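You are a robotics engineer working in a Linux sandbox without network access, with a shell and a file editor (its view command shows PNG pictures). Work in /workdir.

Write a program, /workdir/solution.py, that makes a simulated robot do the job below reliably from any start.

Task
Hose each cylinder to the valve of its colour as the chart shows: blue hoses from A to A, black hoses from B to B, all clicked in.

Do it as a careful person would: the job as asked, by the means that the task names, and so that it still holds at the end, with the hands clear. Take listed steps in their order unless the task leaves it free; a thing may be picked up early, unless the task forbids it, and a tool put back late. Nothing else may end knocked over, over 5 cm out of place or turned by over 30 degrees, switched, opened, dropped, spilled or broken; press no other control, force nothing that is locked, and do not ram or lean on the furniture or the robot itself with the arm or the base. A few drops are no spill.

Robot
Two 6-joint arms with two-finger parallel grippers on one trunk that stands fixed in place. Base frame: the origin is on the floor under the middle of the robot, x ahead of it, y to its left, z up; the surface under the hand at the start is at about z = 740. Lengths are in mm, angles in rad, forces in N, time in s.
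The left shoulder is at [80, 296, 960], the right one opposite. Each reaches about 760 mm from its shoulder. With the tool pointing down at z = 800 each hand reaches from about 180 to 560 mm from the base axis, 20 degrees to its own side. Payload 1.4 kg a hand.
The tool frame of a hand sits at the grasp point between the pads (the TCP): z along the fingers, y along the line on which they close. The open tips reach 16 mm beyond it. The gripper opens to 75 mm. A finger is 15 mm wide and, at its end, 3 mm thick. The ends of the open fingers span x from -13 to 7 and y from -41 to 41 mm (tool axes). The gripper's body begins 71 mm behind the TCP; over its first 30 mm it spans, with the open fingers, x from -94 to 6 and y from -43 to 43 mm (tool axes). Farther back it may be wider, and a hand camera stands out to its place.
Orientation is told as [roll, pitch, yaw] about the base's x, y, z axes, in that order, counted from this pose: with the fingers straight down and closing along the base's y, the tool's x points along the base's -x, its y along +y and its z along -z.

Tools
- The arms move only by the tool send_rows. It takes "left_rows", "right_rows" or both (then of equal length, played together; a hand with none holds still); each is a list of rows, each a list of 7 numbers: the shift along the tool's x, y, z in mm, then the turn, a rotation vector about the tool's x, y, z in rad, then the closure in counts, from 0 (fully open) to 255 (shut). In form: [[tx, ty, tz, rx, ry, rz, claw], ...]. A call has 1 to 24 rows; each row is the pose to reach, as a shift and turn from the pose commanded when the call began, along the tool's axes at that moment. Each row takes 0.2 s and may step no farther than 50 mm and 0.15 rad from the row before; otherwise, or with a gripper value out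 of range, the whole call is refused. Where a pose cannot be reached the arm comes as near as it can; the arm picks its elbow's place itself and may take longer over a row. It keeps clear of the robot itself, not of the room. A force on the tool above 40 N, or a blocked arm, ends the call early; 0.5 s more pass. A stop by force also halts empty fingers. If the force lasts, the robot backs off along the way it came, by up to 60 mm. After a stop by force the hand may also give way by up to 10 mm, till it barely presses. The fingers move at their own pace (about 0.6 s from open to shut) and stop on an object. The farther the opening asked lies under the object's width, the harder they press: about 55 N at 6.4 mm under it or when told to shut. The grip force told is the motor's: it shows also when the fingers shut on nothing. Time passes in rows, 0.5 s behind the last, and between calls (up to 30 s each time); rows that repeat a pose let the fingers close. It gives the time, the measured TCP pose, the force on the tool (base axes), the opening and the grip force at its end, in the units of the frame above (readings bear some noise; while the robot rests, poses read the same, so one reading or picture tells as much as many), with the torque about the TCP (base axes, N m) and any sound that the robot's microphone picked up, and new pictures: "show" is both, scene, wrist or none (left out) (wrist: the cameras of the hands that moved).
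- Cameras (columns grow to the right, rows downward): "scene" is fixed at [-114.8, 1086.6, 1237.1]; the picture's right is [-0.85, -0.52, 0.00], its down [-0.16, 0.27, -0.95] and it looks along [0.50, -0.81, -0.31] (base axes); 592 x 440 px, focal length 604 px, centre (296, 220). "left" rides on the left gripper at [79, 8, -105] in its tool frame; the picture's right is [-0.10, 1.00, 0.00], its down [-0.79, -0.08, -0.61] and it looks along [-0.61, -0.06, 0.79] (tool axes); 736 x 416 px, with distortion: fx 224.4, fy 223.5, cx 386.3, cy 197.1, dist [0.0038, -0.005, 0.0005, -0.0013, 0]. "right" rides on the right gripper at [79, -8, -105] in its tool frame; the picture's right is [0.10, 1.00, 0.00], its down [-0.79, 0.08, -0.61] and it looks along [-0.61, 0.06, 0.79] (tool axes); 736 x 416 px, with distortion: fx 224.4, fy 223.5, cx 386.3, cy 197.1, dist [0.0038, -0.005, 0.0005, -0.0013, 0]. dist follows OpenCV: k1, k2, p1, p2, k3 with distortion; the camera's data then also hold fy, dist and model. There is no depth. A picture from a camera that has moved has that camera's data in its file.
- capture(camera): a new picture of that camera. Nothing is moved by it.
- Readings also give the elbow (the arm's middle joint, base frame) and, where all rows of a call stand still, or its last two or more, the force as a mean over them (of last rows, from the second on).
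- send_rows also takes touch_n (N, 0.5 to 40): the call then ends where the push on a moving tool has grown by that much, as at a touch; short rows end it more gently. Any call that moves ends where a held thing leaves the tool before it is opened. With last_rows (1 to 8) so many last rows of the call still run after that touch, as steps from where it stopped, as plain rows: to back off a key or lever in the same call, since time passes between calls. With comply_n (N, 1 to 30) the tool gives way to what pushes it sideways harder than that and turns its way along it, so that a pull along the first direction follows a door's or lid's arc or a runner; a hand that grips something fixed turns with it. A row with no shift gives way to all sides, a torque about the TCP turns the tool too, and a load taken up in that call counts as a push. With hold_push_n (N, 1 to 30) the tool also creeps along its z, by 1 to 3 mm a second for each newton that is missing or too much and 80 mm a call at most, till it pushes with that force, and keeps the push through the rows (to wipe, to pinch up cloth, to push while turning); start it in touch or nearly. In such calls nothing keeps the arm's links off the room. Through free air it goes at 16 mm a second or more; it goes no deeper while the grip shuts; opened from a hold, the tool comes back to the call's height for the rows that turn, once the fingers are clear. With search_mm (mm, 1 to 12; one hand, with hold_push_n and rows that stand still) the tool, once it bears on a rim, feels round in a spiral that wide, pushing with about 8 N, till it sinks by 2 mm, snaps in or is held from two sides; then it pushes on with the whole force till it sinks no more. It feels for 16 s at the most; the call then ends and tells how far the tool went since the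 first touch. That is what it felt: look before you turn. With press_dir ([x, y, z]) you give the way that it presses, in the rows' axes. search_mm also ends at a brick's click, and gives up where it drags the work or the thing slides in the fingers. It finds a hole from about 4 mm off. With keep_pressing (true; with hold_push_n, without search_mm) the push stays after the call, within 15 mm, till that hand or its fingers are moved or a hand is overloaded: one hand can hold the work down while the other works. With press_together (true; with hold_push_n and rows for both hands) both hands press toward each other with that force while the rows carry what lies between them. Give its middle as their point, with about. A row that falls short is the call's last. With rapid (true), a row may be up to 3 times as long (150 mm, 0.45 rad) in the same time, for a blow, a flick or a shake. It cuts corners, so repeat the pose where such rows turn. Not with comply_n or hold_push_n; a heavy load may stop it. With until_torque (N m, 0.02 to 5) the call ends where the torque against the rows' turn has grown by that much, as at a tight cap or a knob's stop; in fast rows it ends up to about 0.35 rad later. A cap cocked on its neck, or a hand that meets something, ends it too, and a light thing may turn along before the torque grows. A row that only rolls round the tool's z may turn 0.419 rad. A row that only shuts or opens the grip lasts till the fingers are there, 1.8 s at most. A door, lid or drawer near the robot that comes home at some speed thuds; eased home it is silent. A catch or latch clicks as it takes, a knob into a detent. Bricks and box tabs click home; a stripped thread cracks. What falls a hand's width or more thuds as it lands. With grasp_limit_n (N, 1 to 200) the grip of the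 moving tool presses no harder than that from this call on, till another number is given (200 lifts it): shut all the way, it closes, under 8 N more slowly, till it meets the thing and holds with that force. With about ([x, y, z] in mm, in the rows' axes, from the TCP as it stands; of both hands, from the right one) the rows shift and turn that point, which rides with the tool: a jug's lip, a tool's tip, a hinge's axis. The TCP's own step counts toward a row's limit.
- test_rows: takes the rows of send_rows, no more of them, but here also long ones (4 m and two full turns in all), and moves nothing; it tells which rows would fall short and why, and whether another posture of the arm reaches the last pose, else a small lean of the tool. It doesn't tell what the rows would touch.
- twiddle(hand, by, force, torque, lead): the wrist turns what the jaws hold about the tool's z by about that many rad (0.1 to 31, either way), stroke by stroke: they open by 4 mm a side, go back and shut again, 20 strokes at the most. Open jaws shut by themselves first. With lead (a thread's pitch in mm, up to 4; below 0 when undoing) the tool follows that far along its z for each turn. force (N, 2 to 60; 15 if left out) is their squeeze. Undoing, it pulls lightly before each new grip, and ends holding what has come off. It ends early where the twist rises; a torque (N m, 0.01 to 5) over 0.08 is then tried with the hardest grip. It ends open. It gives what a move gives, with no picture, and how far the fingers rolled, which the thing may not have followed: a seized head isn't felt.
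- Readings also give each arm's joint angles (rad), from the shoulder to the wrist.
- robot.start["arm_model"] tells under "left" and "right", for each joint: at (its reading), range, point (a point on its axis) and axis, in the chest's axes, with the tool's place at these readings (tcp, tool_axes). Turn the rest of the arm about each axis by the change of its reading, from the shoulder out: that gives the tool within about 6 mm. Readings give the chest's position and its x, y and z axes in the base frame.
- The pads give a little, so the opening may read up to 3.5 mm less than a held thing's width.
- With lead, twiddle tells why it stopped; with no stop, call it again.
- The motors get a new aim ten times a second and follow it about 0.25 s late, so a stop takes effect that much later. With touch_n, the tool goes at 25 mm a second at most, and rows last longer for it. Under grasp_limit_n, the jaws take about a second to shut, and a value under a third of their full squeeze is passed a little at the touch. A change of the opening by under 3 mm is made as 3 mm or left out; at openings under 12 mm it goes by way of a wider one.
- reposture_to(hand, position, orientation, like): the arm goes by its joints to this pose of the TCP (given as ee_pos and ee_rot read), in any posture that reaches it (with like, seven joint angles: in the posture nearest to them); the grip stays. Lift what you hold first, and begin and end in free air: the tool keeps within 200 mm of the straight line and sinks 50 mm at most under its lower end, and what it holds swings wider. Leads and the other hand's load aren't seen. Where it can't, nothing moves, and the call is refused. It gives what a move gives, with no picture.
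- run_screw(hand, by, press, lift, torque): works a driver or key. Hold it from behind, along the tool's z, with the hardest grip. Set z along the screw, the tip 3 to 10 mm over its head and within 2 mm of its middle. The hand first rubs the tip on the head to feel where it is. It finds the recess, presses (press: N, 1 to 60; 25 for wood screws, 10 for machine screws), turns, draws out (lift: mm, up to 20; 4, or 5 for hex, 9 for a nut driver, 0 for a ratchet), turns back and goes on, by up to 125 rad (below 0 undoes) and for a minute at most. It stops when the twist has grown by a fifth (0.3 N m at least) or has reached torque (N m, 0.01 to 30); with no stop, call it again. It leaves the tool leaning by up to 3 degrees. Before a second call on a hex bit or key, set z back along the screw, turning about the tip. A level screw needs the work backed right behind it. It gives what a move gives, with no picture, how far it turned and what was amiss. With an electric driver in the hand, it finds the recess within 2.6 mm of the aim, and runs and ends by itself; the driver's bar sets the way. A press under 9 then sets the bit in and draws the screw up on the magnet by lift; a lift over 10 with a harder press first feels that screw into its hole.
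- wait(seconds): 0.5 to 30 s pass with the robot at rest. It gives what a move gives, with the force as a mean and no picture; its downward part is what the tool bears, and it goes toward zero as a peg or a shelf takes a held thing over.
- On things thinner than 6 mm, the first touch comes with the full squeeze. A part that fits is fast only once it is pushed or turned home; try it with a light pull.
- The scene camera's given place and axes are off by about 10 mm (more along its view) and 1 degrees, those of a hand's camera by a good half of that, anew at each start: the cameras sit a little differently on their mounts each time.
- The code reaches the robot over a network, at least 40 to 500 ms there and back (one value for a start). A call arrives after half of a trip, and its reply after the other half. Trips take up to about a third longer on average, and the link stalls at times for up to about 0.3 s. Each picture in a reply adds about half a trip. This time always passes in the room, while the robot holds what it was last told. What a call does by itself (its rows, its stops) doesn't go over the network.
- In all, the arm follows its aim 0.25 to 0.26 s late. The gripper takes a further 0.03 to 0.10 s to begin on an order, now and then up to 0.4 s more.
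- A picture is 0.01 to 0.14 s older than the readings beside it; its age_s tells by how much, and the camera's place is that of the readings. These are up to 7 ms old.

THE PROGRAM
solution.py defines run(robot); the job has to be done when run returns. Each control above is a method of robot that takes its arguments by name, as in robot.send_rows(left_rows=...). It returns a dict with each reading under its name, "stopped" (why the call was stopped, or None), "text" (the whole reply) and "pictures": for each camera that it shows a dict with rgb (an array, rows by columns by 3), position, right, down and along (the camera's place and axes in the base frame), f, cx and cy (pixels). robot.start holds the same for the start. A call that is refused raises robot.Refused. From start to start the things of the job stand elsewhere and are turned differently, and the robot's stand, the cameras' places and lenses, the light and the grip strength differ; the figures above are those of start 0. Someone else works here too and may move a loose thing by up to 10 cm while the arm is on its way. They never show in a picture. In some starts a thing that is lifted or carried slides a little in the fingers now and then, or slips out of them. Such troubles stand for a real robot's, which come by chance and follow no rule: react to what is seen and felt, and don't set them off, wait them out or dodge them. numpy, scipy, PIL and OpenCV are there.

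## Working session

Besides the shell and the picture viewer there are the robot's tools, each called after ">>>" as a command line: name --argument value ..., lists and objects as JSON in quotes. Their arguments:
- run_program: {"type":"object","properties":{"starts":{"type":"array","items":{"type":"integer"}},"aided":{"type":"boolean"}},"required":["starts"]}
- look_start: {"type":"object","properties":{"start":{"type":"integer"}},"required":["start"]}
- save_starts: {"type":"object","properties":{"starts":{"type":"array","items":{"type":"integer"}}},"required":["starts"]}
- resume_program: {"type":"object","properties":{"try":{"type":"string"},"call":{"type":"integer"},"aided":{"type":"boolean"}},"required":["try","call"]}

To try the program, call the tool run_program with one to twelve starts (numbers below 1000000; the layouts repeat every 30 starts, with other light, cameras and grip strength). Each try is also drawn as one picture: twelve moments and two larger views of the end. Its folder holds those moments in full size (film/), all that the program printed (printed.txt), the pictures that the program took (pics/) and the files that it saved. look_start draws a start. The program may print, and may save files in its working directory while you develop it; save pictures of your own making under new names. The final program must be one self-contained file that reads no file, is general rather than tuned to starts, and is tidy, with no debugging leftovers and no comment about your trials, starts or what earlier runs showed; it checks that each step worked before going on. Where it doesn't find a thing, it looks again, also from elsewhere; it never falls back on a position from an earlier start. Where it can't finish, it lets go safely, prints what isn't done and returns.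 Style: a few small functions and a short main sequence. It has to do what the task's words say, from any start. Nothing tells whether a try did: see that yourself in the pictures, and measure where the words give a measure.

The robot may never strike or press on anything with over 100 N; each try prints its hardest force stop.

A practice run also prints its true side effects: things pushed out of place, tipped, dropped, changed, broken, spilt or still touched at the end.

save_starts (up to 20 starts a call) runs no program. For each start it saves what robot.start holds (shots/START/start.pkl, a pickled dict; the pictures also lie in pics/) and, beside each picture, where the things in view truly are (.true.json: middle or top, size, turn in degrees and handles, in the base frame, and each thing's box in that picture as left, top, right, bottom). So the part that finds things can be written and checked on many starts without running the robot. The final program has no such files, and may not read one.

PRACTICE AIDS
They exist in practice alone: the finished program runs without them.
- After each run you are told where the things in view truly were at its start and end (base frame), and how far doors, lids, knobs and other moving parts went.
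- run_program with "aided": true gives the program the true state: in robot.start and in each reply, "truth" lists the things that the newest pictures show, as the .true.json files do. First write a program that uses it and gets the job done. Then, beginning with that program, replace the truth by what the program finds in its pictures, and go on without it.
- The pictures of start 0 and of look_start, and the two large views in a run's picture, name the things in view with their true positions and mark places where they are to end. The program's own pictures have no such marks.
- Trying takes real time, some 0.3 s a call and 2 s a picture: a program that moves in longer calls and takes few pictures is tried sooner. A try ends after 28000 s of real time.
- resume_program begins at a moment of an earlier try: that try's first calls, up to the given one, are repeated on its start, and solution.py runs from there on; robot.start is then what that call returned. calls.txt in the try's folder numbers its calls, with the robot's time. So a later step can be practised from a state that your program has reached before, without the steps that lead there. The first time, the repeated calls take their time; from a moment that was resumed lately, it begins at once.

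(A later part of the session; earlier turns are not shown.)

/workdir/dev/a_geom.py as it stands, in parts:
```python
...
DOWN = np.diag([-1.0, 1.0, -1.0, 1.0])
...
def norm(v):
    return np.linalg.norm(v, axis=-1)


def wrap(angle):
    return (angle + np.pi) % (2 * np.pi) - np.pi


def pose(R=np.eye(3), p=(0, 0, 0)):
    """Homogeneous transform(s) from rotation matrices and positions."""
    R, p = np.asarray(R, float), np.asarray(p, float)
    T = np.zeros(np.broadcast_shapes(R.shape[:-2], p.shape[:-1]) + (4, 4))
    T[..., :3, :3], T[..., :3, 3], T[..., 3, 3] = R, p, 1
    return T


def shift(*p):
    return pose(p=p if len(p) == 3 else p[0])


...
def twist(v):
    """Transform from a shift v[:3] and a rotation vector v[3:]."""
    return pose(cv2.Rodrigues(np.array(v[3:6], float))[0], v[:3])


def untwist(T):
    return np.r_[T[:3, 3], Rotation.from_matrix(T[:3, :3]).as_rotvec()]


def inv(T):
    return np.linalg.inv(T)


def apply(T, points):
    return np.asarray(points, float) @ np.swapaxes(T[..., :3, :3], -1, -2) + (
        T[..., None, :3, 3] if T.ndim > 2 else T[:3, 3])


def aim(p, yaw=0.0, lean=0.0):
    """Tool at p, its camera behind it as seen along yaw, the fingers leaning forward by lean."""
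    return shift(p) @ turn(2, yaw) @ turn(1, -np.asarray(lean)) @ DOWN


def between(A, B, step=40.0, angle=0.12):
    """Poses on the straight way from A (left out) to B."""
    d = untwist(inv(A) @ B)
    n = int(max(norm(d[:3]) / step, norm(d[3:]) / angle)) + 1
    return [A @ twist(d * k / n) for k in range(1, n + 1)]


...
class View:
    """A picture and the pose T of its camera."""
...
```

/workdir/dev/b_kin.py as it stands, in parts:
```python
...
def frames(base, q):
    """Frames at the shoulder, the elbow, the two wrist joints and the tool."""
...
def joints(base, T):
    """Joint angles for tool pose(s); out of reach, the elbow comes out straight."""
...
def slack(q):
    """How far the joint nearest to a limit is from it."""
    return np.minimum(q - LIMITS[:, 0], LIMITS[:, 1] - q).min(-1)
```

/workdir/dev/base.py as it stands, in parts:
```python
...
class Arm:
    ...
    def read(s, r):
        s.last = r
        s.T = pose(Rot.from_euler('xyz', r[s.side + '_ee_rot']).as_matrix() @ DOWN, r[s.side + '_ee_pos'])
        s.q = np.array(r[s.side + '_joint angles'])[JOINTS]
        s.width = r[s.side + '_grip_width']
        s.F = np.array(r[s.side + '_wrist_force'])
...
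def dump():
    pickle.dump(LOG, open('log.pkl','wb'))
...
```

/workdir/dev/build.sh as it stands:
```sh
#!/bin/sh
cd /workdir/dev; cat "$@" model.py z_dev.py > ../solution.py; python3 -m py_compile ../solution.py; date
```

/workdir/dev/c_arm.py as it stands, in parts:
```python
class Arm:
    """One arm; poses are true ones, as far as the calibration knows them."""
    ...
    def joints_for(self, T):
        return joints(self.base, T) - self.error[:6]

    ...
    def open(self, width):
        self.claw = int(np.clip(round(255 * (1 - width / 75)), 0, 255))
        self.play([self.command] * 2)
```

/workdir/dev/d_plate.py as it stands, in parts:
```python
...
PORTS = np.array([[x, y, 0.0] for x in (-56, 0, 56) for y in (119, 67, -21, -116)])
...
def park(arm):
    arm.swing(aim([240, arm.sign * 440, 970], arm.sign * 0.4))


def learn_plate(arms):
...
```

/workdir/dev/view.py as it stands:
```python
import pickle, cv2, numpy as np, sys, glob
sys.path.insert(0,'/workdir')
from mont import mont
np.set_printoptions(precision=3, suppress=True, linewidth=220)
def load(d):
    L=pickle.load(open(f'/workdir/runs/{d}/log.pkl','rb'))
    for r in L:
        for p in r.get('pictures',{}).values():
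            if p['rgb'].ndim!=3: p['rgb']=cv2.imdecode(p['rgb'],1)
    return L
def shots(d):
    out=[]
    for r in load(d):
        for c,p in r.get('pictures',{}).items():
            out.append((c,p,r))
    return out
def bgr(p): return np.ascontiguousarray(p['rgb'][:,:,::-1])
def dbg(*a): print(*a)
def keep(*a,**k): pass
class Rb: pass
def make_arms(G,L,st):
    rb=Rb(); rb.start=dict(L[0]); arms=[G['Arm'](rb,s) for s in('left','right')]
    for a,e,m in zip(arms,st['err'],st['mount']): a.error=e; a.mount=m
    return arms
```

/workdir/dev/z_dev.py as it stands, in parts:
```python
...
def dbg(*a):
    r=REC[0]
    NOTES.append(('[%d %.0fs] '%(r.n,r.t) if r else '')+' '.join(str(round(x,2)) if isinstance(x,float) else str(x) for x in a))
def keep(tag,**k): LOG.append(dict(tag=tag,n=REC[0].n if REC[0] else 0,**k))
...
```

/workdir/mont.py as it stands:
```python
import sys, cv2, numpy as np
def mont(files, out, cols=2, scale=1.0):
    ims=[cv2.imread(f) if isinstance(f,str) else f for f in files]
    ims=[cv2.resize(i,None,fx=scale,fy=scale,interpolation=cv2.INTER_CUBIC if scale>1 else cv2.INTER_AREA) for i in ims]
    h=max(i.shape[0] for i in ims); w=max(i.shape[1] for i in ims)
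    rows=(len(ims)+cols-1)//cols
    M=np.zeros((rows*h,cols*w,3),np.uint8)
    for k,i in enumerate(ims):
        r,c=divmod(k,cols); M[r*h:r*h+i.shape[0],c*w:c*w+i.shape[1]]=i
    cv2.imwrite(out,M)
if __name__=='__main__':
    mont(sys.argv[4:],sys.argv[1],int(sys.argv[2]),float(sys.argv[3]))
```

>>> run_program --starts '[10]' --aided true

```text
start 10: the program ran to its end; ended at 6 s after 5 calls; force stops 0; side effects: none; picture: runs/010_start10/film.png
truly, at the start (base frame, mm): blue air hose middle [322.0, 320.0, 744.0]; blue hose plug middle [266.0, 234.0, 746.0], turned -15.0 degrees; blue hose plug middle [325.0, 217.0, 746.0], turned -15.0 degrees; blue air hose middle [419.0, 368.0, 744.0]; blue hose plug middle [365.0, 281.0, 746.0], turned -14.0 degrees; blue hose plug middle [425.0, 265.0, 746.0], turned -14.0 degrees; blue air hose middle [586.0, 302.0, 744.0]; blue hose plug middle [510.0, 232.0, 746.0], turned -30.0 degrees; blue hose plug middle [563.0, 201.0, 746.0], turned -30.0 degrees; black air hose middle [226.0, -376.0, 744.0]; black hose plug middle [247.0, -275.0, 746.0], turned -29.0 degrees; black hose plug middle [301.0, -306.0, 746.0], turned -29.0 degrees; black air hose middle [358.0, -360.0, 744.0]; black hose plug middle [377.0, -258.0, 746.0], turned -28.0 degrees; black hose plug middle [431.0, -287.0, 746.0], turned -28.0 degrees; black air hose middle [479.0, -379.0, 744.0]
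truly, at the end (base frame, mm): blue air hose middle [322.0, 320.0, 744.0]; blue hose plug middle [266.0, 234.0, 746.0], turned -15.0 degrees; blue hose plug middle [325.0, 217.0, 746.0], turned -15.0 degrees; blue air hose middle [419.0, 368.0, 744.0]; blue hose plug middle [365.0, 281.0, 746.0], turned -14.0 degrees; blue hose plug middle [425.0, 265.0, 746.0], turned -14.0 degrees; blue air hose middle [586.0, 302.0, 744.0]; blue hose plug middle [510.0, 232.0, 746.0], turned -30.0 degrees; blue hose plug middle [563.0, 201.0, 746.0], turned -30.0 degrees; black air hose middle [226.0, -376.0, 744.0]; black hose plug middle [247.0, -275.0, 746.0], turned -29.0 degrees; black hose plug middle [301.0, -306.0, 746.0], turned -29.0 degrees; black air hose middle [358.0, -360.0, 744.0]; black hose plug middle [377.0, -258.0, 746.0], turned -28.0 degrees; black hose plug middle [431.0, -287.0, 746.0], turned -28.0 degrees; black air hose middle [479.0, -379.0, 744.0]
right hand would fall short: row 2 (row 2: the arm would meet the other arm; short by 23.0 mm and 0.0 rad; another posture of the arm reaches the last pose)
['stopped', 'text', 'right hand would fall short', 'truth', 'pictures']
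right hand would fall short: row 2, 4, 5, 6 (row 2: the arm would meet the other arm; short by 23.0 mm and 0.0 rad; another posture of the arm reaches the last pose)
right hand would fall short: row 12 (row 12: the arm would meet the other arm; short by 4.0 mm and 0.0 rad; another posture of the arm reaches the last pose)
1.5651278495788574
```

```bash
cd /workdir/dev; cat > e8.py <<'EOF'
import re
def rows(arm,Ts): return [[*map(float,untwist(inv(arm.command)@T)),arm.claw] for T in Ts]
def head(arm,p): return np.arctan2(p[1]-arm.base[1],p[0]-arm.base[0])
def run(robot):
    L,R=arms=[Arm(robot,s) for s in('left','right')]
    rng=np.random.default_rng(int(abs(robot.start['right_ee_pos'][0])*10))
    for a in arms: park(a)
    n=0
    while n<250:
        p=np.array([rng.uniform(220,520),rng.uniform(0,120),rng.uniform(780,1000)])
        A=aim(p,head(L,p)+rng.uniform(-.8,.8),rng.uniform(-.2,1.0))
        q=p+[rng.uniform(-130,130),40,0]; q[2]=rng.uniform(770,1000)
        B=aim(q,head(R,q)+rng.uniform(-.8,.8),rng.uniform(-.2,1.0))
        F=shift(0,-330,0)@B
        if min(slack(L.joints_for(A)),slack(R.joints_for(np.array([shift(0,-k,0)@B for k in(0,100,200,330)]))).min())<0.08 or q[0]<220: continue
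        n+=1
        try: r=robot.test_rows(left_rows=rows(L,[A,A]),right_rows=rows(R,[F,B]))
        except robot.Refused as e: dbg('refused',e); continue
        keep('t',A=A,B=B,text=r['text'],bases=(L.base,R.base))
EOF
./build.sh a_geom.py b_kin.py c_arm.py d_plate.py e8.py
```

```text
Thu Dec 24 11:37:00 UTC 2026
```

>>> run_program --starts '[10,11]'

```text
start 10: the program ran to its end; ended at 26 s after 252 calls; force stops 0; side effects: none; picture: runs/011_start10/film.png
truly, at the start (base frame, mm): blue air hose middle [322.0, 320.0, 744.0]; blue hose plug middle [266.0, 234.0, 746.0], turned -15.0 degrees; blue hose plug middle [325.0, 217.0, 746.0], turned -15.0 degrees; blue air hose middle [419.0, 368.0, 744.0]; blue hose plug middle [365.0, 281.0, 746.0], turned -14.0 degrees; blue hose plug middle [425.0, 265.0, 746.0], turned -14.0 degrees; blue air hose middle [586.0, 302.0, 744.0]; blue hose plug middle [510.0, 232.0, 746.0], turned -30.0 degrees; blue hose plug middle [563.0, 201.0, 746.0], turned -30.0 degrees; black air hose middle [226.0, -376.0, 744.0]; black hose plug middle [247.0, -275.0, 746.0], turned -29.0 degrees; black hose plug middle [301.0, -306.0, 746.0], turned -29.0 degrees; black air hose middle [358.0, -360.0, 744.0]; black hose plug middle [377.0, -258.0, 746.0], turned -28.0 degrees; black hose plug middle [431.0, -287.0, 746.0], turned -28.0 degrees; black air hose middle [479.0, -379.0, 744.0]
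truly, at the end (base frame, mm): blue air hose middle [322.0, 320.0, 744.0]; blue hose plug middle [266.0, 234.0, 746.0], turned -15.0 degrees; blue hose plug middle [325.0, 217.0, 746.0], turned -15.0 degrees; blue air hose middle [419.0, 368.0, 744.0]; blue hose plug middle [365.0, 281.0, 746.0], turned -14.0 degrees; blue hose plug middle [425.0, 265.0, 746.0], turned -14.0 degrees; blue air hose middle [586.0, 302.0, 744.0]; blue hose plug middle [510.0, 232.0, 746.0], turned -30.0 degrees; blue hose plug middle [563.0, 201.0, 746.0], turned -30.0 degrees; black air hose middle [226.0, -376.0, 744.0]; black hose plug middle [247.0, -275.0, 746.0], turned -29.0 degrees; black hose plug middle [301.0, -306.0, 746.0], turned -29.0 degrees; black air hose middle [358.0, -360.0, 744.0]; black hose plug middle [377.0, -258.0, 746.0], turned -28.0 degrees; black hose plug middle [431.0, -287.0, 746.0], turned -28.0 degrees; black air hose middle [479.0, -379.0, 744.0]

start 11: the program ran to its end; ended at 19 s after 252 calls; force stops 0; side effects: none; picture: runs/011_start11/film.png
truly, at the start (base frame, mm): blue air hose middle [327.0, 316.0, 745.0]; blue hose plug middle [247.0, 258.0, 746.0], turned -37.0 degrees; blue hose plug middle [280.0, 226.0, 746.0], turned -44.0 degrees; blue air hose middle [372.0, 308.0, 745.0]; blue hose plug middle [354.0, 209.0, 747.0], turned 8.0 degrees; blue hose plug middle [413.0, 211.0, 746.0], turned 8.0 degrees; blue air hose middle [562.0, 287.0, 744.0]; blue hose plug middle [502.0, 202.0, 746.0], turned -17.0 degrees; blue hose plug middle [562.0, 184.0, 746.0], turned -18.0 degrees; black air hose middle [237.0, -344.0, 744.0]; black hose plug middle [203.0, -245.0, 746.0], turned 2.0 degrees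; black hose plug middle [265.0, -246.0, 746.0], turned 2.0 degrees; black air hose middle [290.0, -329.0, 750.0]; black hose plug middle [372.0, -277.0, 748.0], turned 134.0 degrees; black hose plug middle [378.0, -299.0, 747.0], turned 97.0 degrees; black air hose middle [507.0, -396.0, 744.0]
truly, at the end (base frame, mm): blue air hose middle [327.0, 316.0, 745.0]; blue hose plug middle [247.0, 258.0, 746.0], turned -37.0 degrees; blue hose plug middle [280.0, 226.0, 746.0], turned -44.0 degrees; blue air hose middle [372.0, 308.0, 745.0]; blue hose plug middle [354.0, 209.0, 747.0], turned 8.0 degrees; blue hose plug middle [413.0, 211.0, 746.0], turned 8.0 degrees; blue air hose middle [562.0, 287.0, 744.0]; blue hose plug middle [502.0, 202.0, 746.0], turned -17.0 degrees; blue hose plug middle [562.0, 184.0, 746.0], turned -18.0 degrees; black air hose middle [237.0, -344.0, 744.0]; black hose plug middle [203.0, -245.0, 746.0], turned 2.0 degrees; black hose plug middle [265.0, -246.0, 746.0], turned 2.0 degrees; black air hose middle [290.0, -329.0, 750.0]; black hose plug middle [372.0, -277.0, 748.0], turned 134.0 degrees; black hose plug middle [378.0, -299.0, 747.0], turned 97.0 degrees; black air hose middle [507.0, -396.0, 744.0]
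```

```bash
cd /workdir/dev; cat > t8.py <<'EOF'
from view import *
import re
exec(open('a_geom.py').read()); exec(open('b_kin.py').read())
from scipy.optimize import least_squares
D=[];free=[]
for d in('011_start10','011_start11'):
    for r in load(d):
        if r.get('tag')!='t': continue
        t=r['text']; m=re.search(r'right hand would fall short: row 2 \(row 2: the arm would meet the other arm; short by ([\d.]+) mm and ([\d.]+) rad',t)
        if m and 'left hand' not in t and float(m[2])<0.003: D.append((r['A'],shift(0,-float(m[1]),0)@r['B'],*r['bases']))
        elif 'short' not in t: free.append((r['A'],r['B'],*r['bases']))
print(len(D),len(free))
def fr(D):
    FL=[frames(d[2],joints(d[2],d[0])) for d in D]; FR=[frames(d[3],joints(d[3],d[1])) for d in D]
    return np.array(FL),np.array(FR)
FL,FR=fr(D); GL,GR=fr(free)
pickle.dump((FL,FR,GL,GR),open('coll.pkl','wb'))
def segd(a0,a1,b0,b1):
    t=np.linspace(0,1,15)[:,None,None]; P=a0+(a1-a0)*t; d=b1-b0
    u=np.clip(((P-b0)*d).sum(-1)/((d*d).sum(-1)+1e-9),0,1); return norm(P-b0-u[...,None]*d).min(0)
def caps(F,x):
    e,w,h,T=[F[:,k] for k in(1,2,3,4)]
    pt=lambda M,p: M[:,:3,:3]@np.array(p,float)+M[:,:3,3]
    return [(pt(e,[0,0,x[0]]),pt(w,[x[1],0,x[2]]),x[3]),(pt(w,[x[4],0,x[5]]),pt(w,[x[6],0,x[7]]),x[8]),(pt(T,[x[9],0,x[10]]),pt(T,[x[11],0,x[12]]),x[13]),(pt(T,[x[14],0,x[15]]),pt(T,[x[16],0,x[17]]),x[18])]
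def dist(FL,FR,x,all=False):
    d=np.array([segd(a0,a1,b0,b1)-ra-rb for a0,a1,ra in caps(FL,x) for b0,b1,rb in caps(FR,x)])
    return d if all else d.min(0)
best=None
rng=np.random.default_rng(0)
for k in range(12):
    x0=np.array([0,0,0,45, 0,0,40,-74,45, -44,-166,-44,-90,45, -44,-100,-20,-40,30.])+rng.normal(0,10,19)*(k>0)
    s=least_squares(lambda x:np.r_[dist(FL,FR,x),np.minimum(dist(GL,GR,x),0),(x-x0)*0.02],x0,loss='soft_l1',f_scale=2)
    r=dist(FL,FR,s.x); print(round(s.cost),np.percentile(r,[1,10,50,90,99]).round(1),s.x.round(0),np.bincount(dist(FL,FR,s.x,True).argmin(0),minlength=16))
EOF
python3 t8.py
```

```text
433 34
10763 [-41.9 -18.5   0.   26.   43.3] [  43.  -10.   16.   47.   -9.   23.   54.  -57.   49.  -55. -161.  -42.  -90.   50.  -42. -102.   -8.  -25.   29.] [ 0 15  5  0  0 88 79  7  2 89 84 20  0 15 25  4]
10715 [-40.3 -18.9  -0.1  25.3  42.5] [  42.  -16.   32.   48.   -6.   20.   54.  -50.   51.  -55. -175.  -52. -101.   49.  -21. -101.   -3.  -34.   38.] [ 0 14  5  0  2 82 74  9  2 74 73 25  0 26 35 12]
10413 [-44.6 -19.1   0.   26.6  36.4] [ 145.    1.  -22.   49.   64.   23.   66.  -85.   35.  -51. -154.  -35.  -85.   30.  -48.  -81.   -7.  -46.   43.] [ 0 46  0 16 23 90  2 71  0  3  0  0 11 76  1 94]
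10299 [-42.2 -19.    0.   26.1  39.5] [ 57.  -3.  19.  53. -17.  14.  64. -56.  44. -38. -99. -50. -96.  50. -20. -98.   5. -11.  28.] [ 0 27 11  0 16 70 74  5 10 79 76 19  0 11 29  6]
10440 [-41.3 -19.2   0.   25.3  39.6] [  69.   44.  -37.   45.   -7.   25.   61.  -55.   46.  -44. -103.  -53. -100.   49.  -25. -110.    1.  -27.   36.] [ 1 21  8  1 17 76 74  8  8 67 61 24  1 22 33 11]
10574 [-41.1 -20.    0.1  24.9  40.6] [  46.   -5.   22.   53.  -10.   10.   57.  -54.   49.  -51. -178.  -45.  -86.   28.  -53. -106.  -11.  -58.   48.] [  0  22   0   7  12  81   1  86   0   0   0   0   4  93   0 127]
10330 [-41.5 -19.2   0.1  25.1  39.4] [  63.    3.   12.   52.  -13.    8.   65.  -55.   44.  -44. -102.  -54.  -99.   49.  -22. -104.    2.  -23.   35.] [ 1 30 12  0 18 63 69  8 10 69 63 26  0 21 33 10]
10559 [-41.9 -19.7   0.4  26.1  40.7] [  40.    6.   16.   54.    1.  -14.   60.  -62.   45.  -51. -159.  -25.  -92.   26.  -50. -100.   -8.  -55.   47.] [  1  32   0  15  25  67   1  81   0   1   0   0  10  84   0 116]
10296 [-42.3 -19.1   0.1  26.2  39.3] [  64.   -0.   14.   52.  -18.   14.   64.  -56.   44.  -30.  -88.  -53.  -96.   48.  -37. -133.    4.  -17.   31.] [ 0 29 11  0 18 65 74  7 10 74 78 22  0 14 27  4]
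10555 [-41.2 -19.5   0.1  28.1  42.6] [  38.   12.   29.   53.    8.   -7.   68.  -59.   41.  -51. -177.  -70. -100.   36.  -23.  -86.   -7.  -48.   45.] [ 3 37 12  0 26 60 51 24  8 46 24 26  3 35 39 39]
10722 [-40.7 -19.4   0.1  26.5  42.5] [  15.  -16.   31.   47.   -6.   18.   51.  -53.   52.  -60. -184.  -59. -104.   44.  -30.  -96.  -13.  -61.   49.] [ 0 12  4  1  0 95 61 34  2 50 23 25  0 50 34 42]
10421 [-43.4 -19.3  -0.1  24.5  40.4] [  32.   -8.   31.   52.  -20.   17.   60.  -58.   47.  -47.  -95.  -47.  -95.   50.  -24. -114.   -5.  -32.   37.] [ 0 17  7  0 13 88 76 11  4 66 56 23  0 31 34  7]
```

```bash
cd /workdir/dev; cat > t9.py <<'EOF'
from view import *
exec(open('a_geom.py').read())
from scipy.optimize import least_squares
FL,FR,GL,GR=pickle.load(open('coll.pkl','rb'))
def segd(a0,a1,b0,b1):
    t=np.linspace(0,1,9)[:,None,None]; P=a0+(a1-a0)*t; d=b1-b0
    u=np.clip(((P-b0)*d).sum(-1)/((d*d).sum(-1)+1e-9),0,1); return norm(P-b0-u[...,None]*d).min(0)
C0=[(2,[-120,0,0],[0,0,0],45),(2,[0,0,0],[50,0,-74],40),(4,[-44,0,-166],[-44,0,-90],40),(4,[-44,-40,-80],[-44,40,-80],30),(4,[0,0,-120],[90,0,-120],25),(4,[-60,0,-60],[0,0,-10],15)]
def caps(F,x,sg):
    pt=lambda M,p: M[:,:3,:3]@(np.array(p,float))+M[:,:3,3]
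    return [(pt(F[:,c[0]],v[:3]),pt(F[:,c[0]],v[3:6]),v[6]) for c,v in zip(C0,x.reshape(-1,7))]
def dist(FL,FR,x,all=False):
    d=np.array([segd(a0,a1,b0,b1)-ra-rb for a0,a1,ra in caps(FL,x,1) for b0,b1,rb in caps(FR,x,-1)])
    return d if all else d.min(0)
rng=np.random.default_rng(int(sys.argv[1]))
for k in range(4):
    x0=np.array([[*c[1],*c[2],c[3]] for c in C0],float).ravel(); x0+=rng.normal(0,8,len(x0))*(k>0)
    s=least_squares(lambda x:np.r_[dist(FL,FR,x),np.minimum(dist(GL,GR,x),0),(x-x0)*0.02],x0,loss='soft_l1',f_scale=2,max_nfev=60)
    r=dist(FL,FR,s.x); print(round(s.cost),np.percentile(r,[1,10,50,90,99]).round(1),'\n',s.x.reshape(-1,7).round(0),np.bincount(dist(FL,FR,s.x,True).argmin(0)//6,minlength=6))
EOF
python3 t9.py 0; python3 -c "
from view import *
import re
print(sorted(float(m[1]) for r in load('011_start10') if r.get('tag')=='t' for m in [re.search(r'short by ([\d.]+) mm',r['text'])] if m))"
```

```text
2956 [-13.5  -6.9   0.    7.5  22.5] 
 [[ -54.    6.   27.    1.    1.    2.   50.]
 [   6.    2.  -70.   70.    0.  -68.   35.]
 [ -76.  -43. -244.  -30.  -19. -132.    7.]
 [ -87.  -65.  -65.  -87.   67.  -60.    6.]
 [ -33.  -73.  -53.   85.   11. -144.    3.]
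 [ -94.   52.  -75.   49.  -47.   92.    3.]] [ 42 163  32 113  49  34]
2548 [-12.4  -5.9   0.2   7.3  21.8] 
 [[ -62.    9.   30.    3.    0.    8.   48.]
 [ -20.    3.  -21.   70.    1.  -67.   36.]
 [ -49.  -42. -203.  -31.  -24.  -23.    2.]
 [ -85.  -75.  -67.  -96.   66.  -63.    5.]
 [ -26.   70.  -77.   79.   -4. -134.    5.]
 [ -74.   56.  -53.   85.  -69.   74.    6.]] [ 38 152  65 105  13  60]
3565 [-13.7  -7.5   0.    8.2  32.5] 
 [[ -67.   10.   27.   16.   -5.   16.   47.]
 [   5.    8.  -11.   68.   -0.  -71.   36.]
 [ -47.   -1. -177.  -47.    2. -158.   33.]
 [ -85.  -64.  -62.  -85.   67.  -59.    7.]
 [  -4.   -7. -118.   91.    7. -129.    6.]
 [ -49.    5.  -34.   14.  -59.    1.    3.]] [ 52 151  47 118  16  49]
3010 [-18.2  -7.1  -0.1   6.9  24.1] 
 [[ -35.    2.   41.    0.    1.  -12.   49.]
 [  39.   -6.   82.   67.    1.  -79.   33.]
 [ -41.   -1. -181.  -44.    4. -149.   29.]
 [ -89.  -62.  -56.  -88.   68.  -60.    4.]
 [ -58.  -30. -163.   97.    8. -121.    6.]
 [ -95.  -14. -102.    4.  -81.  -30.    4.]] [ 45 169  21 108  31  59]
[4.0, 5.0, 9.0, 14.0, 17.0, 19.0, 20.0, 21.0, 22.0, 23.0, 23.0, 25.0, 26.0, 26.0, 29.0, 31.0, 33.0, 34.0, 35.0, 37.0, 38.0, 38.0, 39.0, 41.0, 44.0, 44.0, 44.0, 44.0, 45.0, 46.0, 47.0, 50.0, 52.0, 52.0, 53.0, 53.0, 56.0, 56.0, 57.0, 58.0, 59.0, 60.0, 60.0, 61.0, 63.0, 63.0, 64.0, 66.0, 66.0, 67.0, 68.0, 68.0, 70.0, 70.0, 71.0, 71.0, 74.0, 77.0, 77.0, 77.0, 78.0, 78.0, 78.0, 79.0, 79.0, 79.0, 80.0, 80.0, 81.0, 84.0, 84.0, 85.0, 85.0, 85.0, 86.0, 86.0, 86.0, 86.0, 88.0, 88.0, 89.0, 91.0, 91.0, 91.0, 92.0, 93.0, 94.0, 95.0, 98.0, 99.0, 99.0, 99.0, 99.0, 100.0, 100.0, 105.0, 105.0, 105.0, 106.0, 106.0, 106.0, 109.0, 110.0, 110.0, 111.0, 112.0, 112.0, 113.0, 114.0, 114.0, 114.0, 115.0, 116.0, 117.0, 117.0, 117.0, 119.0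, 119.0, 120.0, 120.0, 120.0, 120.0, 121.0, 121.0, 121.0, 121.0, 122.0, 123.0, 123.0, 123.0, 124.0, 124.0, 125.0, 125.0, 127.0, 127.0, 127.0, 127.0, 128.0, 129.0, 129.0, 129.0, 130.0, 130.0, 131.0, 132.0, 132.0, 133.0, 133.0, 134.0, 134.0, 134.0, 135.0, 135.0, 135.0, 136.0, 137.0, 137.0, 138.0, 138.0, 140.0, 140.0, 140.0, 140.0, 140.0, 141.0, 142.0, 142.0, 142.0, 142.0, 145.0, 146.0, 147.0, 147.0, 149.0, 150.0, 150.0, 151.0, 151.0, 152.0, 154.0, 155.0, 155.0, 157.0, 158.0, 158.0, 160.0, 162.0, 162.0, 163.0, 164.0, 167.0, 168.0, 168.0, 168.0, 172.0, 173.0, 174.0, 175.0, 175.0, 177.0, 178.0, 179.0, 181.0, 182.0, 188.0, 188.0, 193.0, 193.0, 194.0, 195.0, 196.0, 201.0, 201.0, 204.0, 205.0, 210.0, 212.0, 213.0, 215.0, 218.0, 219.0, 220.0, 221.0, 221.0, 221.0, 225.0, 225.0, 227.0, 233.0, 243.0, 249.0, 295.0]
```

```bash
cd /workdir/dev; cat > t9.py <<'EOF'
from view import *
exec(open('a_geom.py').read())
from scipy.optimize import least_squares
FL,FR,GL,GR=pickle.load(open('coll.pkl','rb'))
def segd(a0,a1,b0,b1):
    t=np.linspace(0,1,9)[:,None,None]; P=a0+(a1-a0)*t; d=b1-b0
    u=np.clip(((P-b0)*d).sum(-1)/((d*d).sum(-1)+1e-9),0,1); return norm(P-b0-u[...,None]*d).min(0)
C0=[(2,[-60,0,30],[0,0,0],48),(2,[0,0,-70],[70,0,-70],36),(4,[-44,0,-166],[-44,0,-110],33),(4,[-44,-50,-90],[-44,50,-90],20),(4,[0,0,-120],[90,0,-125],8),(4,[-87,67,-60],[0,40,10],6),(4,[-87,-67,-60],[0,-40,10],6),(4,[-87,67,-62],[-87,-67,-62],6)]
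N=len(C0)
def caps(F,x,sg):
    pt=lambda M,p: M[:,:3,:3]@(np.array(p,float))+M[:,:3,3]
    return [(pt(F[:,c[0]],v[:3]),pt(F[:,c[0]],v[3:6]),v[6]) for c,v in zip(C0,x.reshape(-1,7))]
def dist(FL,FR,x,all=False):
    A,B=caps(FL,x,1),caps(FR,x,1)
    d=np.array([segd(*A[i][:2],*B[j][:2])-A[i][2]-B[j][2] if min(i,j)<K else np.full(len(FL),999) for i in range(N) for j in range(N)])
    return d if all else d.min(0)
for K in (2,3,5):
    x0=np.array([[*c[1],*c[2],c[3]] for c in C0],float).ravel()
    s=least_squares(lambda x:np.r_[dist(FL,FR,x),np.minimum(dist(GL,GR,x),0),(x-x0)*0.05],x0,loss='soft_l1',f_scale=2,max_nfev=30)
    r=dist(FL,FR,s.x); print(K,round(s.cost),np.percentile(r,[1,10,50,90,99]).round(1),'\n',s.x.reshape(-1,7).round(0),np.bincount(dist(FL,FR,s.x,True).argmin(0)//N,minlength=N))
EOF
python3 t9.py 0
```

```text
2 2562 [-15.3  -5.9  -0.1   6.5  13.7] 
 [[ -73.   12.   58.    4.    1.   -7.   48.]
 [  -6.   -1.  -74.   73.    0.  -71.   33.]
 [ -46.   -5. -165. -101.   18. -114.   -7.]
 [ 209.    6.  137.  -10.   -9.  115.  -29.]
 [ -70.    5.  -81.  156.   34. -141.   25.]
 [-106.   58.  -58.    1.   31.   16.   -3.]
 [ -77.  -49.  -64.   82.  -30.   16.   22.]
 [ -74.   49.  -69.  -71.   -3.  -81.   24.]] [ 60 223   0   0  11  16 109  14]
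3 2097 [-11.3  -5.8  -0.    5.9  12.3] 
 [[ -68.   11.   49.    5.    0.   -6.   48.]
 [   2.   -1.  -70.   72.    1.  -71.   33.]
 [ -62.   27. -169.  -51.    9. -123.    9.]
 [ -15.  -37.  -57.  -26.   42.  -59.   31.]
 [   8.   -1. -110.   86.    7. -132.    8.]
 [ -95.   57.  -63.    7.   34.    7.    7.]
 [ -82.  -53.  -63.   20.  -35.   10.   16.]
 [ -88.   61.  -71.  -89.  -62.  -65.    7.]] [ 62 208   7  19  11  20  67  39]
5 2046 [-11.5  -4.9  -0.1   6.3  13.8] 
 [[ -56.    8.   40.    3.    1.   -5.   48.]
 [   0.    1.  -58.   74.    1.  -71.   32.]
 [ -47.  -27. -143.  -60.   24. -136.    7.]
 [ -44.  -66.  -88.  -13.  101.  -83.   -9.]
 [   1.  -51.  -78.   88.   13. -159.   -2.]
 [-109.   58.  -61.    3.   32.   22.   -5.]
 [ -82.  -56.  -63.   31.  -36.    8.   15.]
 [ -85.   60.  -60.  -86.  -49.  -74.   12.]] [ 53 172  23  13  24  11  96  41]
```

```bash
cd /workdir/dev; cat > c_arm.py <<'EOF'


class Arm:
    """One arm; poses are true ones, as far as the calibration knows them."""

    def __init__(self, robot, side):
        self.robot, self.side, self.other = robot, side, None
        self.sign = 1 if side == "left" else -1
        self.base = np.array(robot.start["arm_model"][side]["point"][0]) * [1, 1, 0] + robot.start["chest position"]
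        self.error = np.zeros(12)  # six joint offsets, then the camera's shift and turn on its mount
        self.claw = 0
        self.note(robot.start)
        self.command = self.read
        picture = robot.start["pictures"][side]
        axes = Rotation.from_matrix(np.transpose([picture[k] for k in ("right", "down", "along")]))
        self.mount = inv(self.read) @ pose(axes.as_matrix(), picture["position"])

    def note(self, reply):
        self.reply = reply
        axes = Rotation.from_euler("xyz", reply[self.side + "_ee_rot"]).as_matrix()
        self.read = pose(axes, reply[self.side + "_ee_pos"]) @ DOWN
        self.q = joints(self.base, self.read)
        self.width = reply[self.side + "_grip_width"]
        self.force = np.array(reply[self.side + "_wrist_force"])

    def tool_at(self, q, error=None):
        error = self.error if error is None else error
        return frames(self.base, q + error[:6])[-1]

    def eye(self, error=None):
        """The camera's pose in the tool frame."""
        return twist((self.error if error is None else error)[6:]) @ self.mount

    @property
    def tool(self):
        return self.tool_at(self.q)

    def joints_for(self, T):
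        return joints(self.base, T) - self.error[:6]

    def as_read(self, T):
        return frames(self.base, self.joints_for(T))[-1]

    def heading(self, p):
        return np.arctan2(p[1] - self.base[1], p[0] - self.base[0])

    def view(self):
        view = View(self.robot.capture(camera=self.side)["pictures"][self.side], self.tool @ self.eye())
        view.arm, view.q, view.width = self, self.q, self.width
        return view

    def line(self, *goals, step=40.0, angle=0.12):
        poses = [self.command]
        for T in goals:
            poses += between(poses[-1], self.as_read(T), step, angle)
        return poses[1:] + poses[-1:]

    def move(self, *goals, step=40.0, angle=0.12, **options):
        """Straight moves through the goals."""
        return drive({self: self.line(*goals, step=step, angle=angle)}, **options)

    def swing(self, goal, step=35.0):
        """A move along which all joints turn evenly."""
        a, b = joints(self.base, self.command), self.joints_for(goal)
        fine = frames(self.base, np.linspace(a, b, 400))[-1]
        poses = [fine[0]]
        for T in fine:
            d = untwist(inv(poses[-1]) @ T)
            if norm(d[:3]) > step or norm(d[3:]) > 0.12:
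                poses.append(T)
        return drive({self: poses[1:] + [fine[-1]] * 2})

    def settle(self, goal, within=0.7, tries=4):
        """Takes out what the soft joints leave between the goal and the tool."""
        for _ in range(tries):
            miss = untwist(inv(self.tool) @ goal)
            if norm(miss[:3]) < within and norm(miss[3:]) < 0.02:
                break
            target = self.command @ twist(miss)
            drive({self: between(self.command, target) + [target]})

    def open(self, width):
        self.claw = int(np.clip(round(255 * (1 - width / 75)), 0, 255))
        drive({self: [self.command] * 2})


def drive(plan, **options):
    """Plays each arm's poses (as the readings count them); tells whether the call was stopped."""
    length = max(map(len, plan.values()))
    for start in range(0, length, 24):
        part = {arm: [poses[k * len(poses) // length] for k in range(start, min(start + 24, length))]
                for arm, poses in plan.items()}
        rows = {arm.side + "_rows": [[*map(float, untwist(inv(arm.command) @ T)), arm.claw] for T in poses]
                for arm, poses in part.items()}
        reply = next(iter(plan)).robot.send_rows(**rows, **options)
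        for arm, poses in part.items():
            arm.note(reply)
            arm.other.note(reply)
            off = untwist(inv(poses[-1]) @ arm.read)
            lost = reply["stopped"] or norm(off[:3]) > 15 or norm(off[3:]) > 0.06
            arm.command = arm.read if lost else poses[-1]
        if reply["stopped"]:
            return True
    return False


def make_arms(robot):
    left, right = Arm(robot, "left"), Arm(robot, "right")
    left.other, right.other = right, left
    return left, right
EOF
sed -i 's/^def make_arms(G,L,st)/def offline_arms(G,L,st)/' view.py
cat > x_help.py <<'EOF'


def state(plate):
    return dict(place=plate.place.copy(),err=[a.error.copy() for a in plate.arms],mount=[a.mount for a in plate.arms],q=[a.q for a in plate.arms],w=[a.width for a in plate.arms])
def things(robot,name): return [t for t in robot.truth if t['name']==name]
def tell(robot,col):
    dbg('   T',*[(t['centre'],t.get('yaw'),t.get('tilt')) for t in robot.truth if t['name']==col+' hose plug' and t['centre'][2]>750])
def look(plate,arm,col,tag=''):
    keep('look',st=state(plate),side=arm.side,what=tag); v=arm.view(); dbg('look',tag,arm.side,arm.tool[:3,3].round(1),arm.width); tell(arm.robot,col); return v
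def nearest(robot,col,p):
    return min((np.array(t['centre']) for t in things(robot,col+' hose plug')),key=lambda c:norm(c-p))
EOF
cat > e9.py <<'EOF'
AL=np.radians(54)
def take(plate,Q,col,guess):
    robot=Q.robot; Q.open(36)
    h=Q.heading(guess); d=np.array([np.cos(h),np.sin(h),0])
    Q.swing(aim(guess-90*d+[0,0,130],h,0.6))
    Q.move(aim(guess-45*d+[0,0,50],h,0.6)); look(plate,Q,col,'far')
    c=nearest(robot,col,guess)
    for dh in(0.5,-0.5):
        dd=np.array([np.cos(h+dh),np.sin(h+dh),0])
        Q.move(aim(c-40*dd+[0,0,35],h+dh,0.7)); look(plate,Q,col,'side')
    c=nearest(robot,col,c)
    G=aim(c-7*d+[0,0,8],h,AL-0.05)
    Q.move(shift(-35*d)@G); Q.settle(shift(-35*d)@G); look(plate,Q,col,'near')
    Q.move(G,step=15); Q.settle(G); look(plate,Q,col,'at')
    Q.open(0); look(plate,Q,col,'held')
    return h
def run(robot):
    L,R=arms=make_arms(robot)
    plate=learn_plate(arms)
    keep('cal',st=state(plate))
    for P,Q,col in((L,R,'blue'),):
        s=P.sign
        P.open(30); P.view()
        t=sorted(things(robot,col+' hose plug'),key=lambda t:t['centre'][0])[1]
        hd=np.radians(t['yaw']-s*90); d=np.array([np.cos(hd),np.sin(hd),0]); c=np.array(t['centre'])
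        G=aim([*(c-8*d)[:2],755.3],wrap(hd+np.pi),AL-np.pi/2); dbg('q',P.joints_for(G))
        P.swing(shift(0,0,80)@G); P.move(shift(0,0,25)@G); P.settle(shift(0,0,25)@G); look(plate,P,col,'pre')
        P.move(G,step=12); P.settle(G); look(plate,P,col,'at'); dbg(P.force)
        robot.capture(camera='scene')
        P.open(0); look(plate,P,col,'held')
        P.move(shift(0,0,220)@G,step=25); look(plate,P,col,'lifted')
        c=np.array([plate.place[0]-150,0,0]); hp=P.heading(c)
        dp=np.array([np.cos(hp),np.sin(hp),0])
        P.swing(aim(c-80*dp+[0,0,1000],hp,0.2),step=25)
        for lean,z in((0.2,1000),(0.55,970),(0.9,940),(0.55,970)):
            P.move(aim(c-80*dp+[0,0,z],hp,lean),step=15,angle=0.06); robot.wait(seconds=2); look(plate,P,col,'present');robot.capture(camera='scene'); tell(robot,col)
        g=min((np.array(t['centre']) for t in things(robot,col+' hose plug') if t['centre'][2]>750),key=lambda c:c[2])
        P.move(shift(0,0,759-g[2]-2)@P.tool,step=6); look(plate,P,col,'stand2')
        g[2]=759
        hq=take(plate,Q,col,nearest(robot,col,g))
        robot.capture(camera='scene')
        drive({Q:Q.line(shift(0,0,100)@Q.tool,step=20)})
        pv,pc=apply(plate.T,PORTS[[8,6]])
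        A=aim(pv+[0,20,110],L.heading(pv),AL); B=aim(pc+[0,-30,110],R.heading(pc),AL)
        drive({L:L.line(A,step=20),R:R.line(B,step=20)})
        look(plate,L,col,'over'); look(plate,R,col,'over'); robot.capture(camera='scene')
        for arm,p in((L,pv),(R,pc)):
            h=arm.heading(p); d=np.array([np.cos(h),np.sin(h),0])
            T=aim(p-8*d+[0,0,45],h,AL); arm.move(T,step=20); arm.settle(T)
            look(plate,L,col,'above'); look(plate,R,col,'above'); robot.capture(camera='scene')
        keep('end',st=state(plate))
EOF
./build.sh a_geom.py b_kin.py c_arm.py d_plate.py x_help.py e9.py
```

```text
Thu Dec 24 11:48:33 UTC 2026
```

>>> run_program --starts '[10]' --aided true

```text
start 10: the program ran to its end; ended at 132 s after 110 calls; force stops 0; side effects: air blue hose0 b is still touched; picture: runs/012_start10/film.png
truly, at the start (base frame, mm): blue air hose middle [322.0, 320.0, 744.0]; blue hose plug middle [266.0, 234.0, 746.0], turned -15.0 degrees; blue hose plug middle [325.0, 217.0, 746.0], turned -15.0 degrees; blue air hose middle [419.0, 368.0, 744.0]; blue hose plug middle [365.0, 281.0, 746.0], turned -14.0 degrees; blue hose plug middle [425.0, 265.0, 746.0], turned -14.0 degrees; blue air hose middle [586.0, 302.0, 744.0]; blue hose plug middle [510.0, 232.0, 746.0], turned -30.0 degrees; blue hose plug middle [563.0, 201.0, 746.0], turned -30.0 degrees; black air hose middle [226.0, -376.0, 744.0]; black hose plug middle [247.0, -275.0, 746.0], turned -29.0 degrees; black hose plug middle [301.0, -306.0, 746.0], turned -29.0 degrees; black air hose middle [358.0, -360.0, 744.0]; black hose plug middle [377.0, -258.0, 746.0], turned -28.0 degrees; black hose plug middle [431.0, -287.0, 746.0],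 turned -28.0 degrees; black air hose middle [479.0, -379.0, 744.0]
truly, at the end (base frame, mm): blue air hose middle [478.0, 127.0, 798.0]; blue hose plug middle [417.0, 241.0, 750.0], turned 26.0 degrees; blue hose plug middle [463.0, 93.0, 814.0], turned -117.0 degrees; blue air hose middle [419.0, 369.0, 744.0]; blue hose plug middle [365.0, 281.0, 746.0], turned -14.0 degrees; blue hose plug middle [427.0, 266.0, 746.0], turned -12.0 degrees; blue air hose middle [586.0, 302.0, 744.0]; blue hose plug middle [510.0, 232.0, 746.0], turned -30.0 degrees; blue hose plug middle [563.0, 201.0, 746.0], turned -30.0 degrees; black air hose middle [226.0, -376.0, 744.0]; black hose plug middle [247.0, -275.0, 746.0], turned -29.0 degrees; black hose plug middle [301.0, -306.0, 746.0], turned -29.0 degrees; black air hose middle [358.0, -360.0, 744.0]; black hose plug middle [377.0, -258.0, 746.0], turned -28.0 degrees; black air hose middle [479.0, -379.0, 744.0]; black hose plug middle [480.0, -276.0, 746.0], turned -18.0 degrees
```

```bash
cd /workdir; cut -c1-260 runs/012_start10/notes.txt | tail -n +15
```

```text
[30 52s] q [ 0.184  0.751  0.282 -0.734 -0.565  1.076]
[36 59s] look pre left [327.5 224.6 780.2] 29.4
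[36 59s]    T
[42 64s] look at left [327.5 224.  756.4] 29.4
[42 64s]    T
[42 64s] [-2.1  2.1  7.4]
[45 66s] look held left [333.2 222.8 756.6] 13.7
[45 66s]    T
[47 68s] look lifted left [325.  223.9 973.4] 13.7
[47 68s]    T ([286.0, 291.0, 755.0], -91.0, 38) ([324.0, 215.0, 963.0], -15.0, 90)
[51 77s] look present left [203.8  68.1 997.3] 13.7
[51 77s]    T ([293.0, 27.0, 817.0], 154.0, 18) ([205.0, 68.0, 982.0], -146.0, 44)
[52 77s]    T ([293.0, 27.0, 817.0], 154.0, 18) ([205.0, 68.0, 982.0], -146.0, 44)
[55 82s] look present left [204.6  69.1 968. ] 13.7
[55 82s]    T ([288.0, 43.0, 830.0], 177.0, 16) ([208.0, 64.0, 954.0], -147.0, 24)
[56 82s]    T ([288.0, 43.0, 830.0], 177.0, 16) ([208.0, 64.0, 954.0], -147.0, 24)
[59 87s] look present left [204.6  69.6 938.1] 13.7
[59 87s]    T ([276.0, 78.0, 831.0], -157.0, 15) ([211.0, 61.0, 926.0], -147.0, 4)
[60 87s]    T ([276.0, 78.0, 831.0], -157.0, 15) ([211.0, 61.0, 926.0], -147.0, 4)
[63 92s] look present left [204.4  68.9 968.5] 13.7
[63 92s]    T ([289.0, 43.0, 830.0], 177.0, 16) ([208.0, 64.0, 954.0], -147.0, 24)
[64 92s]    T ([289.0, 43.0, 830.0], 177.0, 16) ([208.0, 64.0, 954.0], -147.0, 24)
[66 95s] look stand2 left [202.7  70.5 895.1] 13.7
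[66 95s]    T ([287.0, 44.0, 758.0], 177.0, 17) ([207.0, 66.0, 881.0], -147.0, 25)
[70 102s] look far right [265.7   8.9 813.1] 35.9
[70 102s]    T ([232.0, 34.0, 751.0], -74.0, 59) ([206.0, 69.0, 880.0], -147.0, 25)
[72 103s] look side right [242.7  -0.8 793.2] 35.7
[72 103s]    T ([195.0, 71.0, 877.0], -148.0, 27)
[73 104s]   >> right hand out of reach, approached as far as the arm can: row 2 (row 2: the arm would meet the other arm; short by 3.0 mm and 0.052 rad)
[74 104s] look side right [230.9  -2.  788.1] 35.7
[74 104s]    T ([192.0, 75.0, 875.0], -148.0, 28)
[75 106s]   >> right hand out of reach, approached as far as the arm can: row 1 (row 1: the arm would meet the other arm; short by 30.0 mm and 0.087 rad)
[76 106s]   >> right hand out of reach, approached as far as the arm can: row 1 (row 1: the arm would meet the other arm; short by 31.0 mm and 0.087 rad)
[77 107s]   >> right hand out of reach, approached as far as the arm can: row 1 (row 1: the arm would meet the other arm; short by 28.0 mm and 0.087 rad)
[78 108s]   >> right hand out of reach, approached as far as the arm can: row 1 (row 1: the arm would meet the other arm; short by 31.0 mm and 0.087 rad)
[79 109s]   >> right hand out of reach, approached as far as the arm can: row 1 (row 1: the arm would meet the other arm; short by 30.0 mm and 0.087 rad)
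[80 109s] look near right [230.8  -1.8 788. ] 35.7
[80 109s]    T ([191.0, 76.0, 875.0], -148.0, 29)
[81 110s]   >> right hand out of reach, approached as far as the arm can: row 1 (row 1: the arm would meet the other arm; short by 13.0 mm and 0.035 rad)
[82 110s]   >> right hand out of reach, approached as far as the arm can: row 1 (row 1: the arm would meet the other arm; short by 33.0 mm and 0.087 rad)
[83 111s]   >> right hand out of reach, approached as far as the arm can: row 1 (row 1: the arm would meet the other arm; short by 32.0 mm and 0.087 rad)
[84 112s]   >> right hand out of reach, approached as far as the arm can: row 1 (row 1: the arm would meet the other arm; short by 31.0 mm and 0.087 rad)
[85 113s]   >> right hand out of reach, approached as far as the arm can: row 1 (row 1: the arm would meet the other arm; short by 33.0 mm and 0.087 rad)
[86 113s] look at right [230.7  -1.7 788.1] 35.7
[86 113s]    T ([191.0, 76.0, 874.0], -148.0, 29)
[88 114s] look held right [228.5   0.4 789. ] 0.0
[88 114s]    T ([195.0, 71.0, 876.0], -148.0, 27)
[92 120s] look over left [450.3 110.3 887.7] 13.7
[92 120s]    T ([318.0, 147.0, 779.0], 130.0, 82) ([461.0, 106.0, 879.0], -118.0, 1)
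[93 120s] look over right [403.8 -54.8 912.4] 0.0
[93 120s]    T ([318.0, 147.0, 779.0], 130.0, 82) ([461.0, 106.0, 879.0], -118.0, 1)
[100 126s] look above left [449.9  95.  823.5] 13.7
[100 126s]    T ([463.0, 93.0, 814.0], -117.0, 1)
[101 126s] look above right [403.9 -54.7 912.5] 0.0
[101 126s]    T ([463.0, 93.0, 814.0], -117.0, 1)
[108 132s] look above left [449.8  95.  823.5] 13.7
[108 132s]    T ([463.0, 93.0, 814.0], -117.0, 1)
[109 132s] look above right [391.3 -52.8 821.5] 0.0
[109 132s]    T ([463.0, 93.0, 814.0], -117.0, 1)
cpu 6
```

View /workdir/runs/012_start10/film.png

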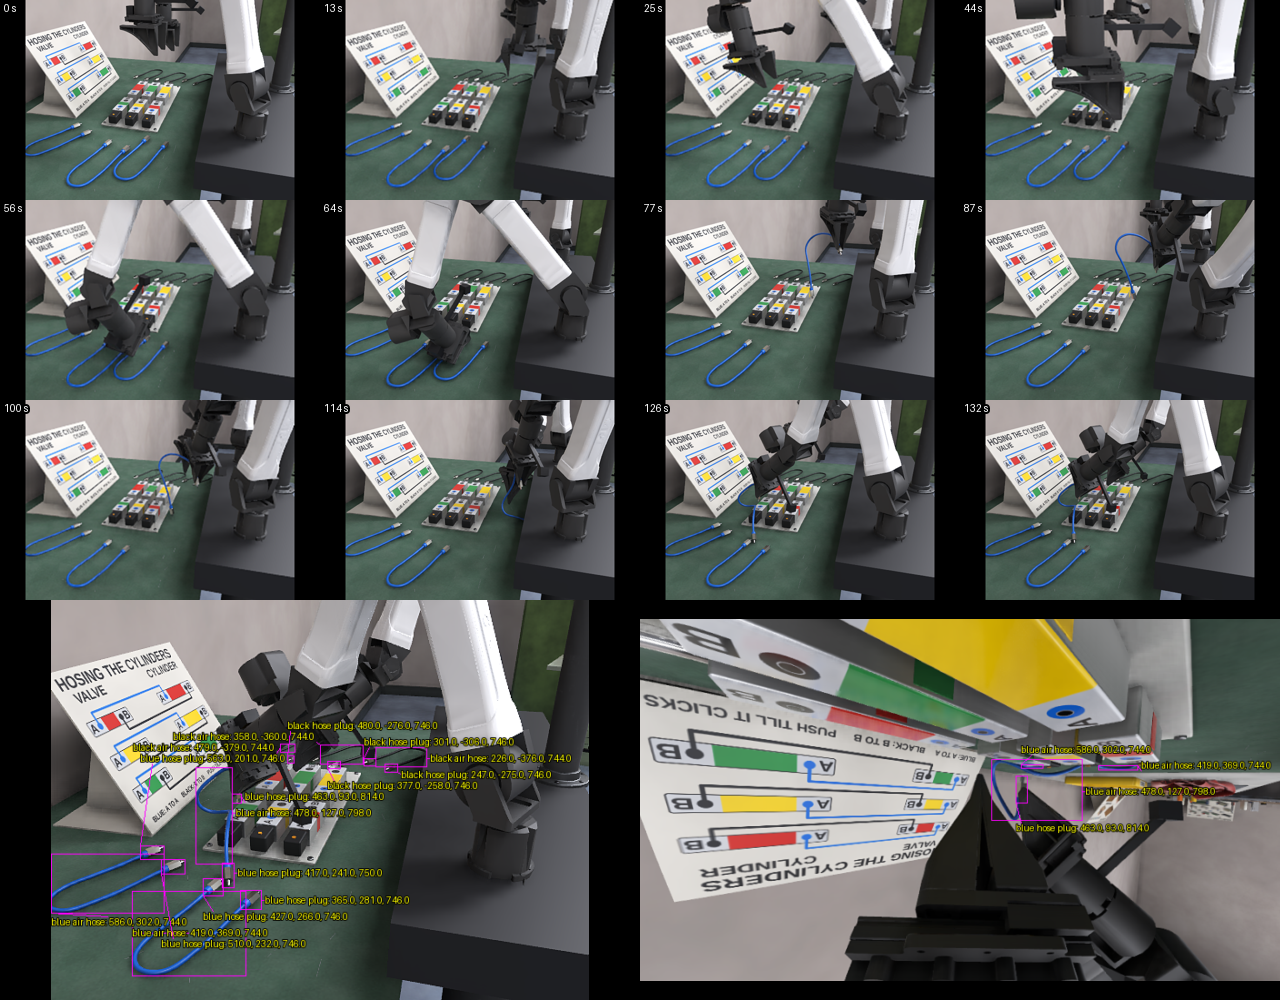

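```bash
cd /workdir/dev; python3 -c "
from view import *
S=[s for s in shots('012_start10') if s[2]['n']>30]
print([(r['n'],c) for c,p,r in S])
g={r['n']:bgr(p) for c,p,r in S}
mont([g[36],g[42],g[45],g[55],g[70],g[100]],'../v/a.png',2)
mont([g[36][60:220,300:480],g[42][80:240,300:480],g[45][80:240,300:480],g[47][80:240,300:480],g[55][80:240,300:480],g[100][80:240,300:480]],'../v/b.png',3,3)
"
```

```text
[(36, 'left'), (42, 'left'), (43, 'scene'), (45, 'left'), (47, 'left'), (51, 'left'), (52, 'scene'), (55, 'left'), (56, 'scene'), (59, 'left'), (60, 'scene'), (63, 'left'), (64, 'scene'), (66, 'left'), (70, 'right'), (72, 'right'), (74, 'right'), (80, 'right'), (86, 'right'), (88, 'right'), (89, 'scene'), (92, 'left'), (93, 'right'), (94, 'scene'), (100, 'left'), (101, 'right'), (102, 'scene'), (108, 'left'), (109, 'right'), (110, 'scene')]
```

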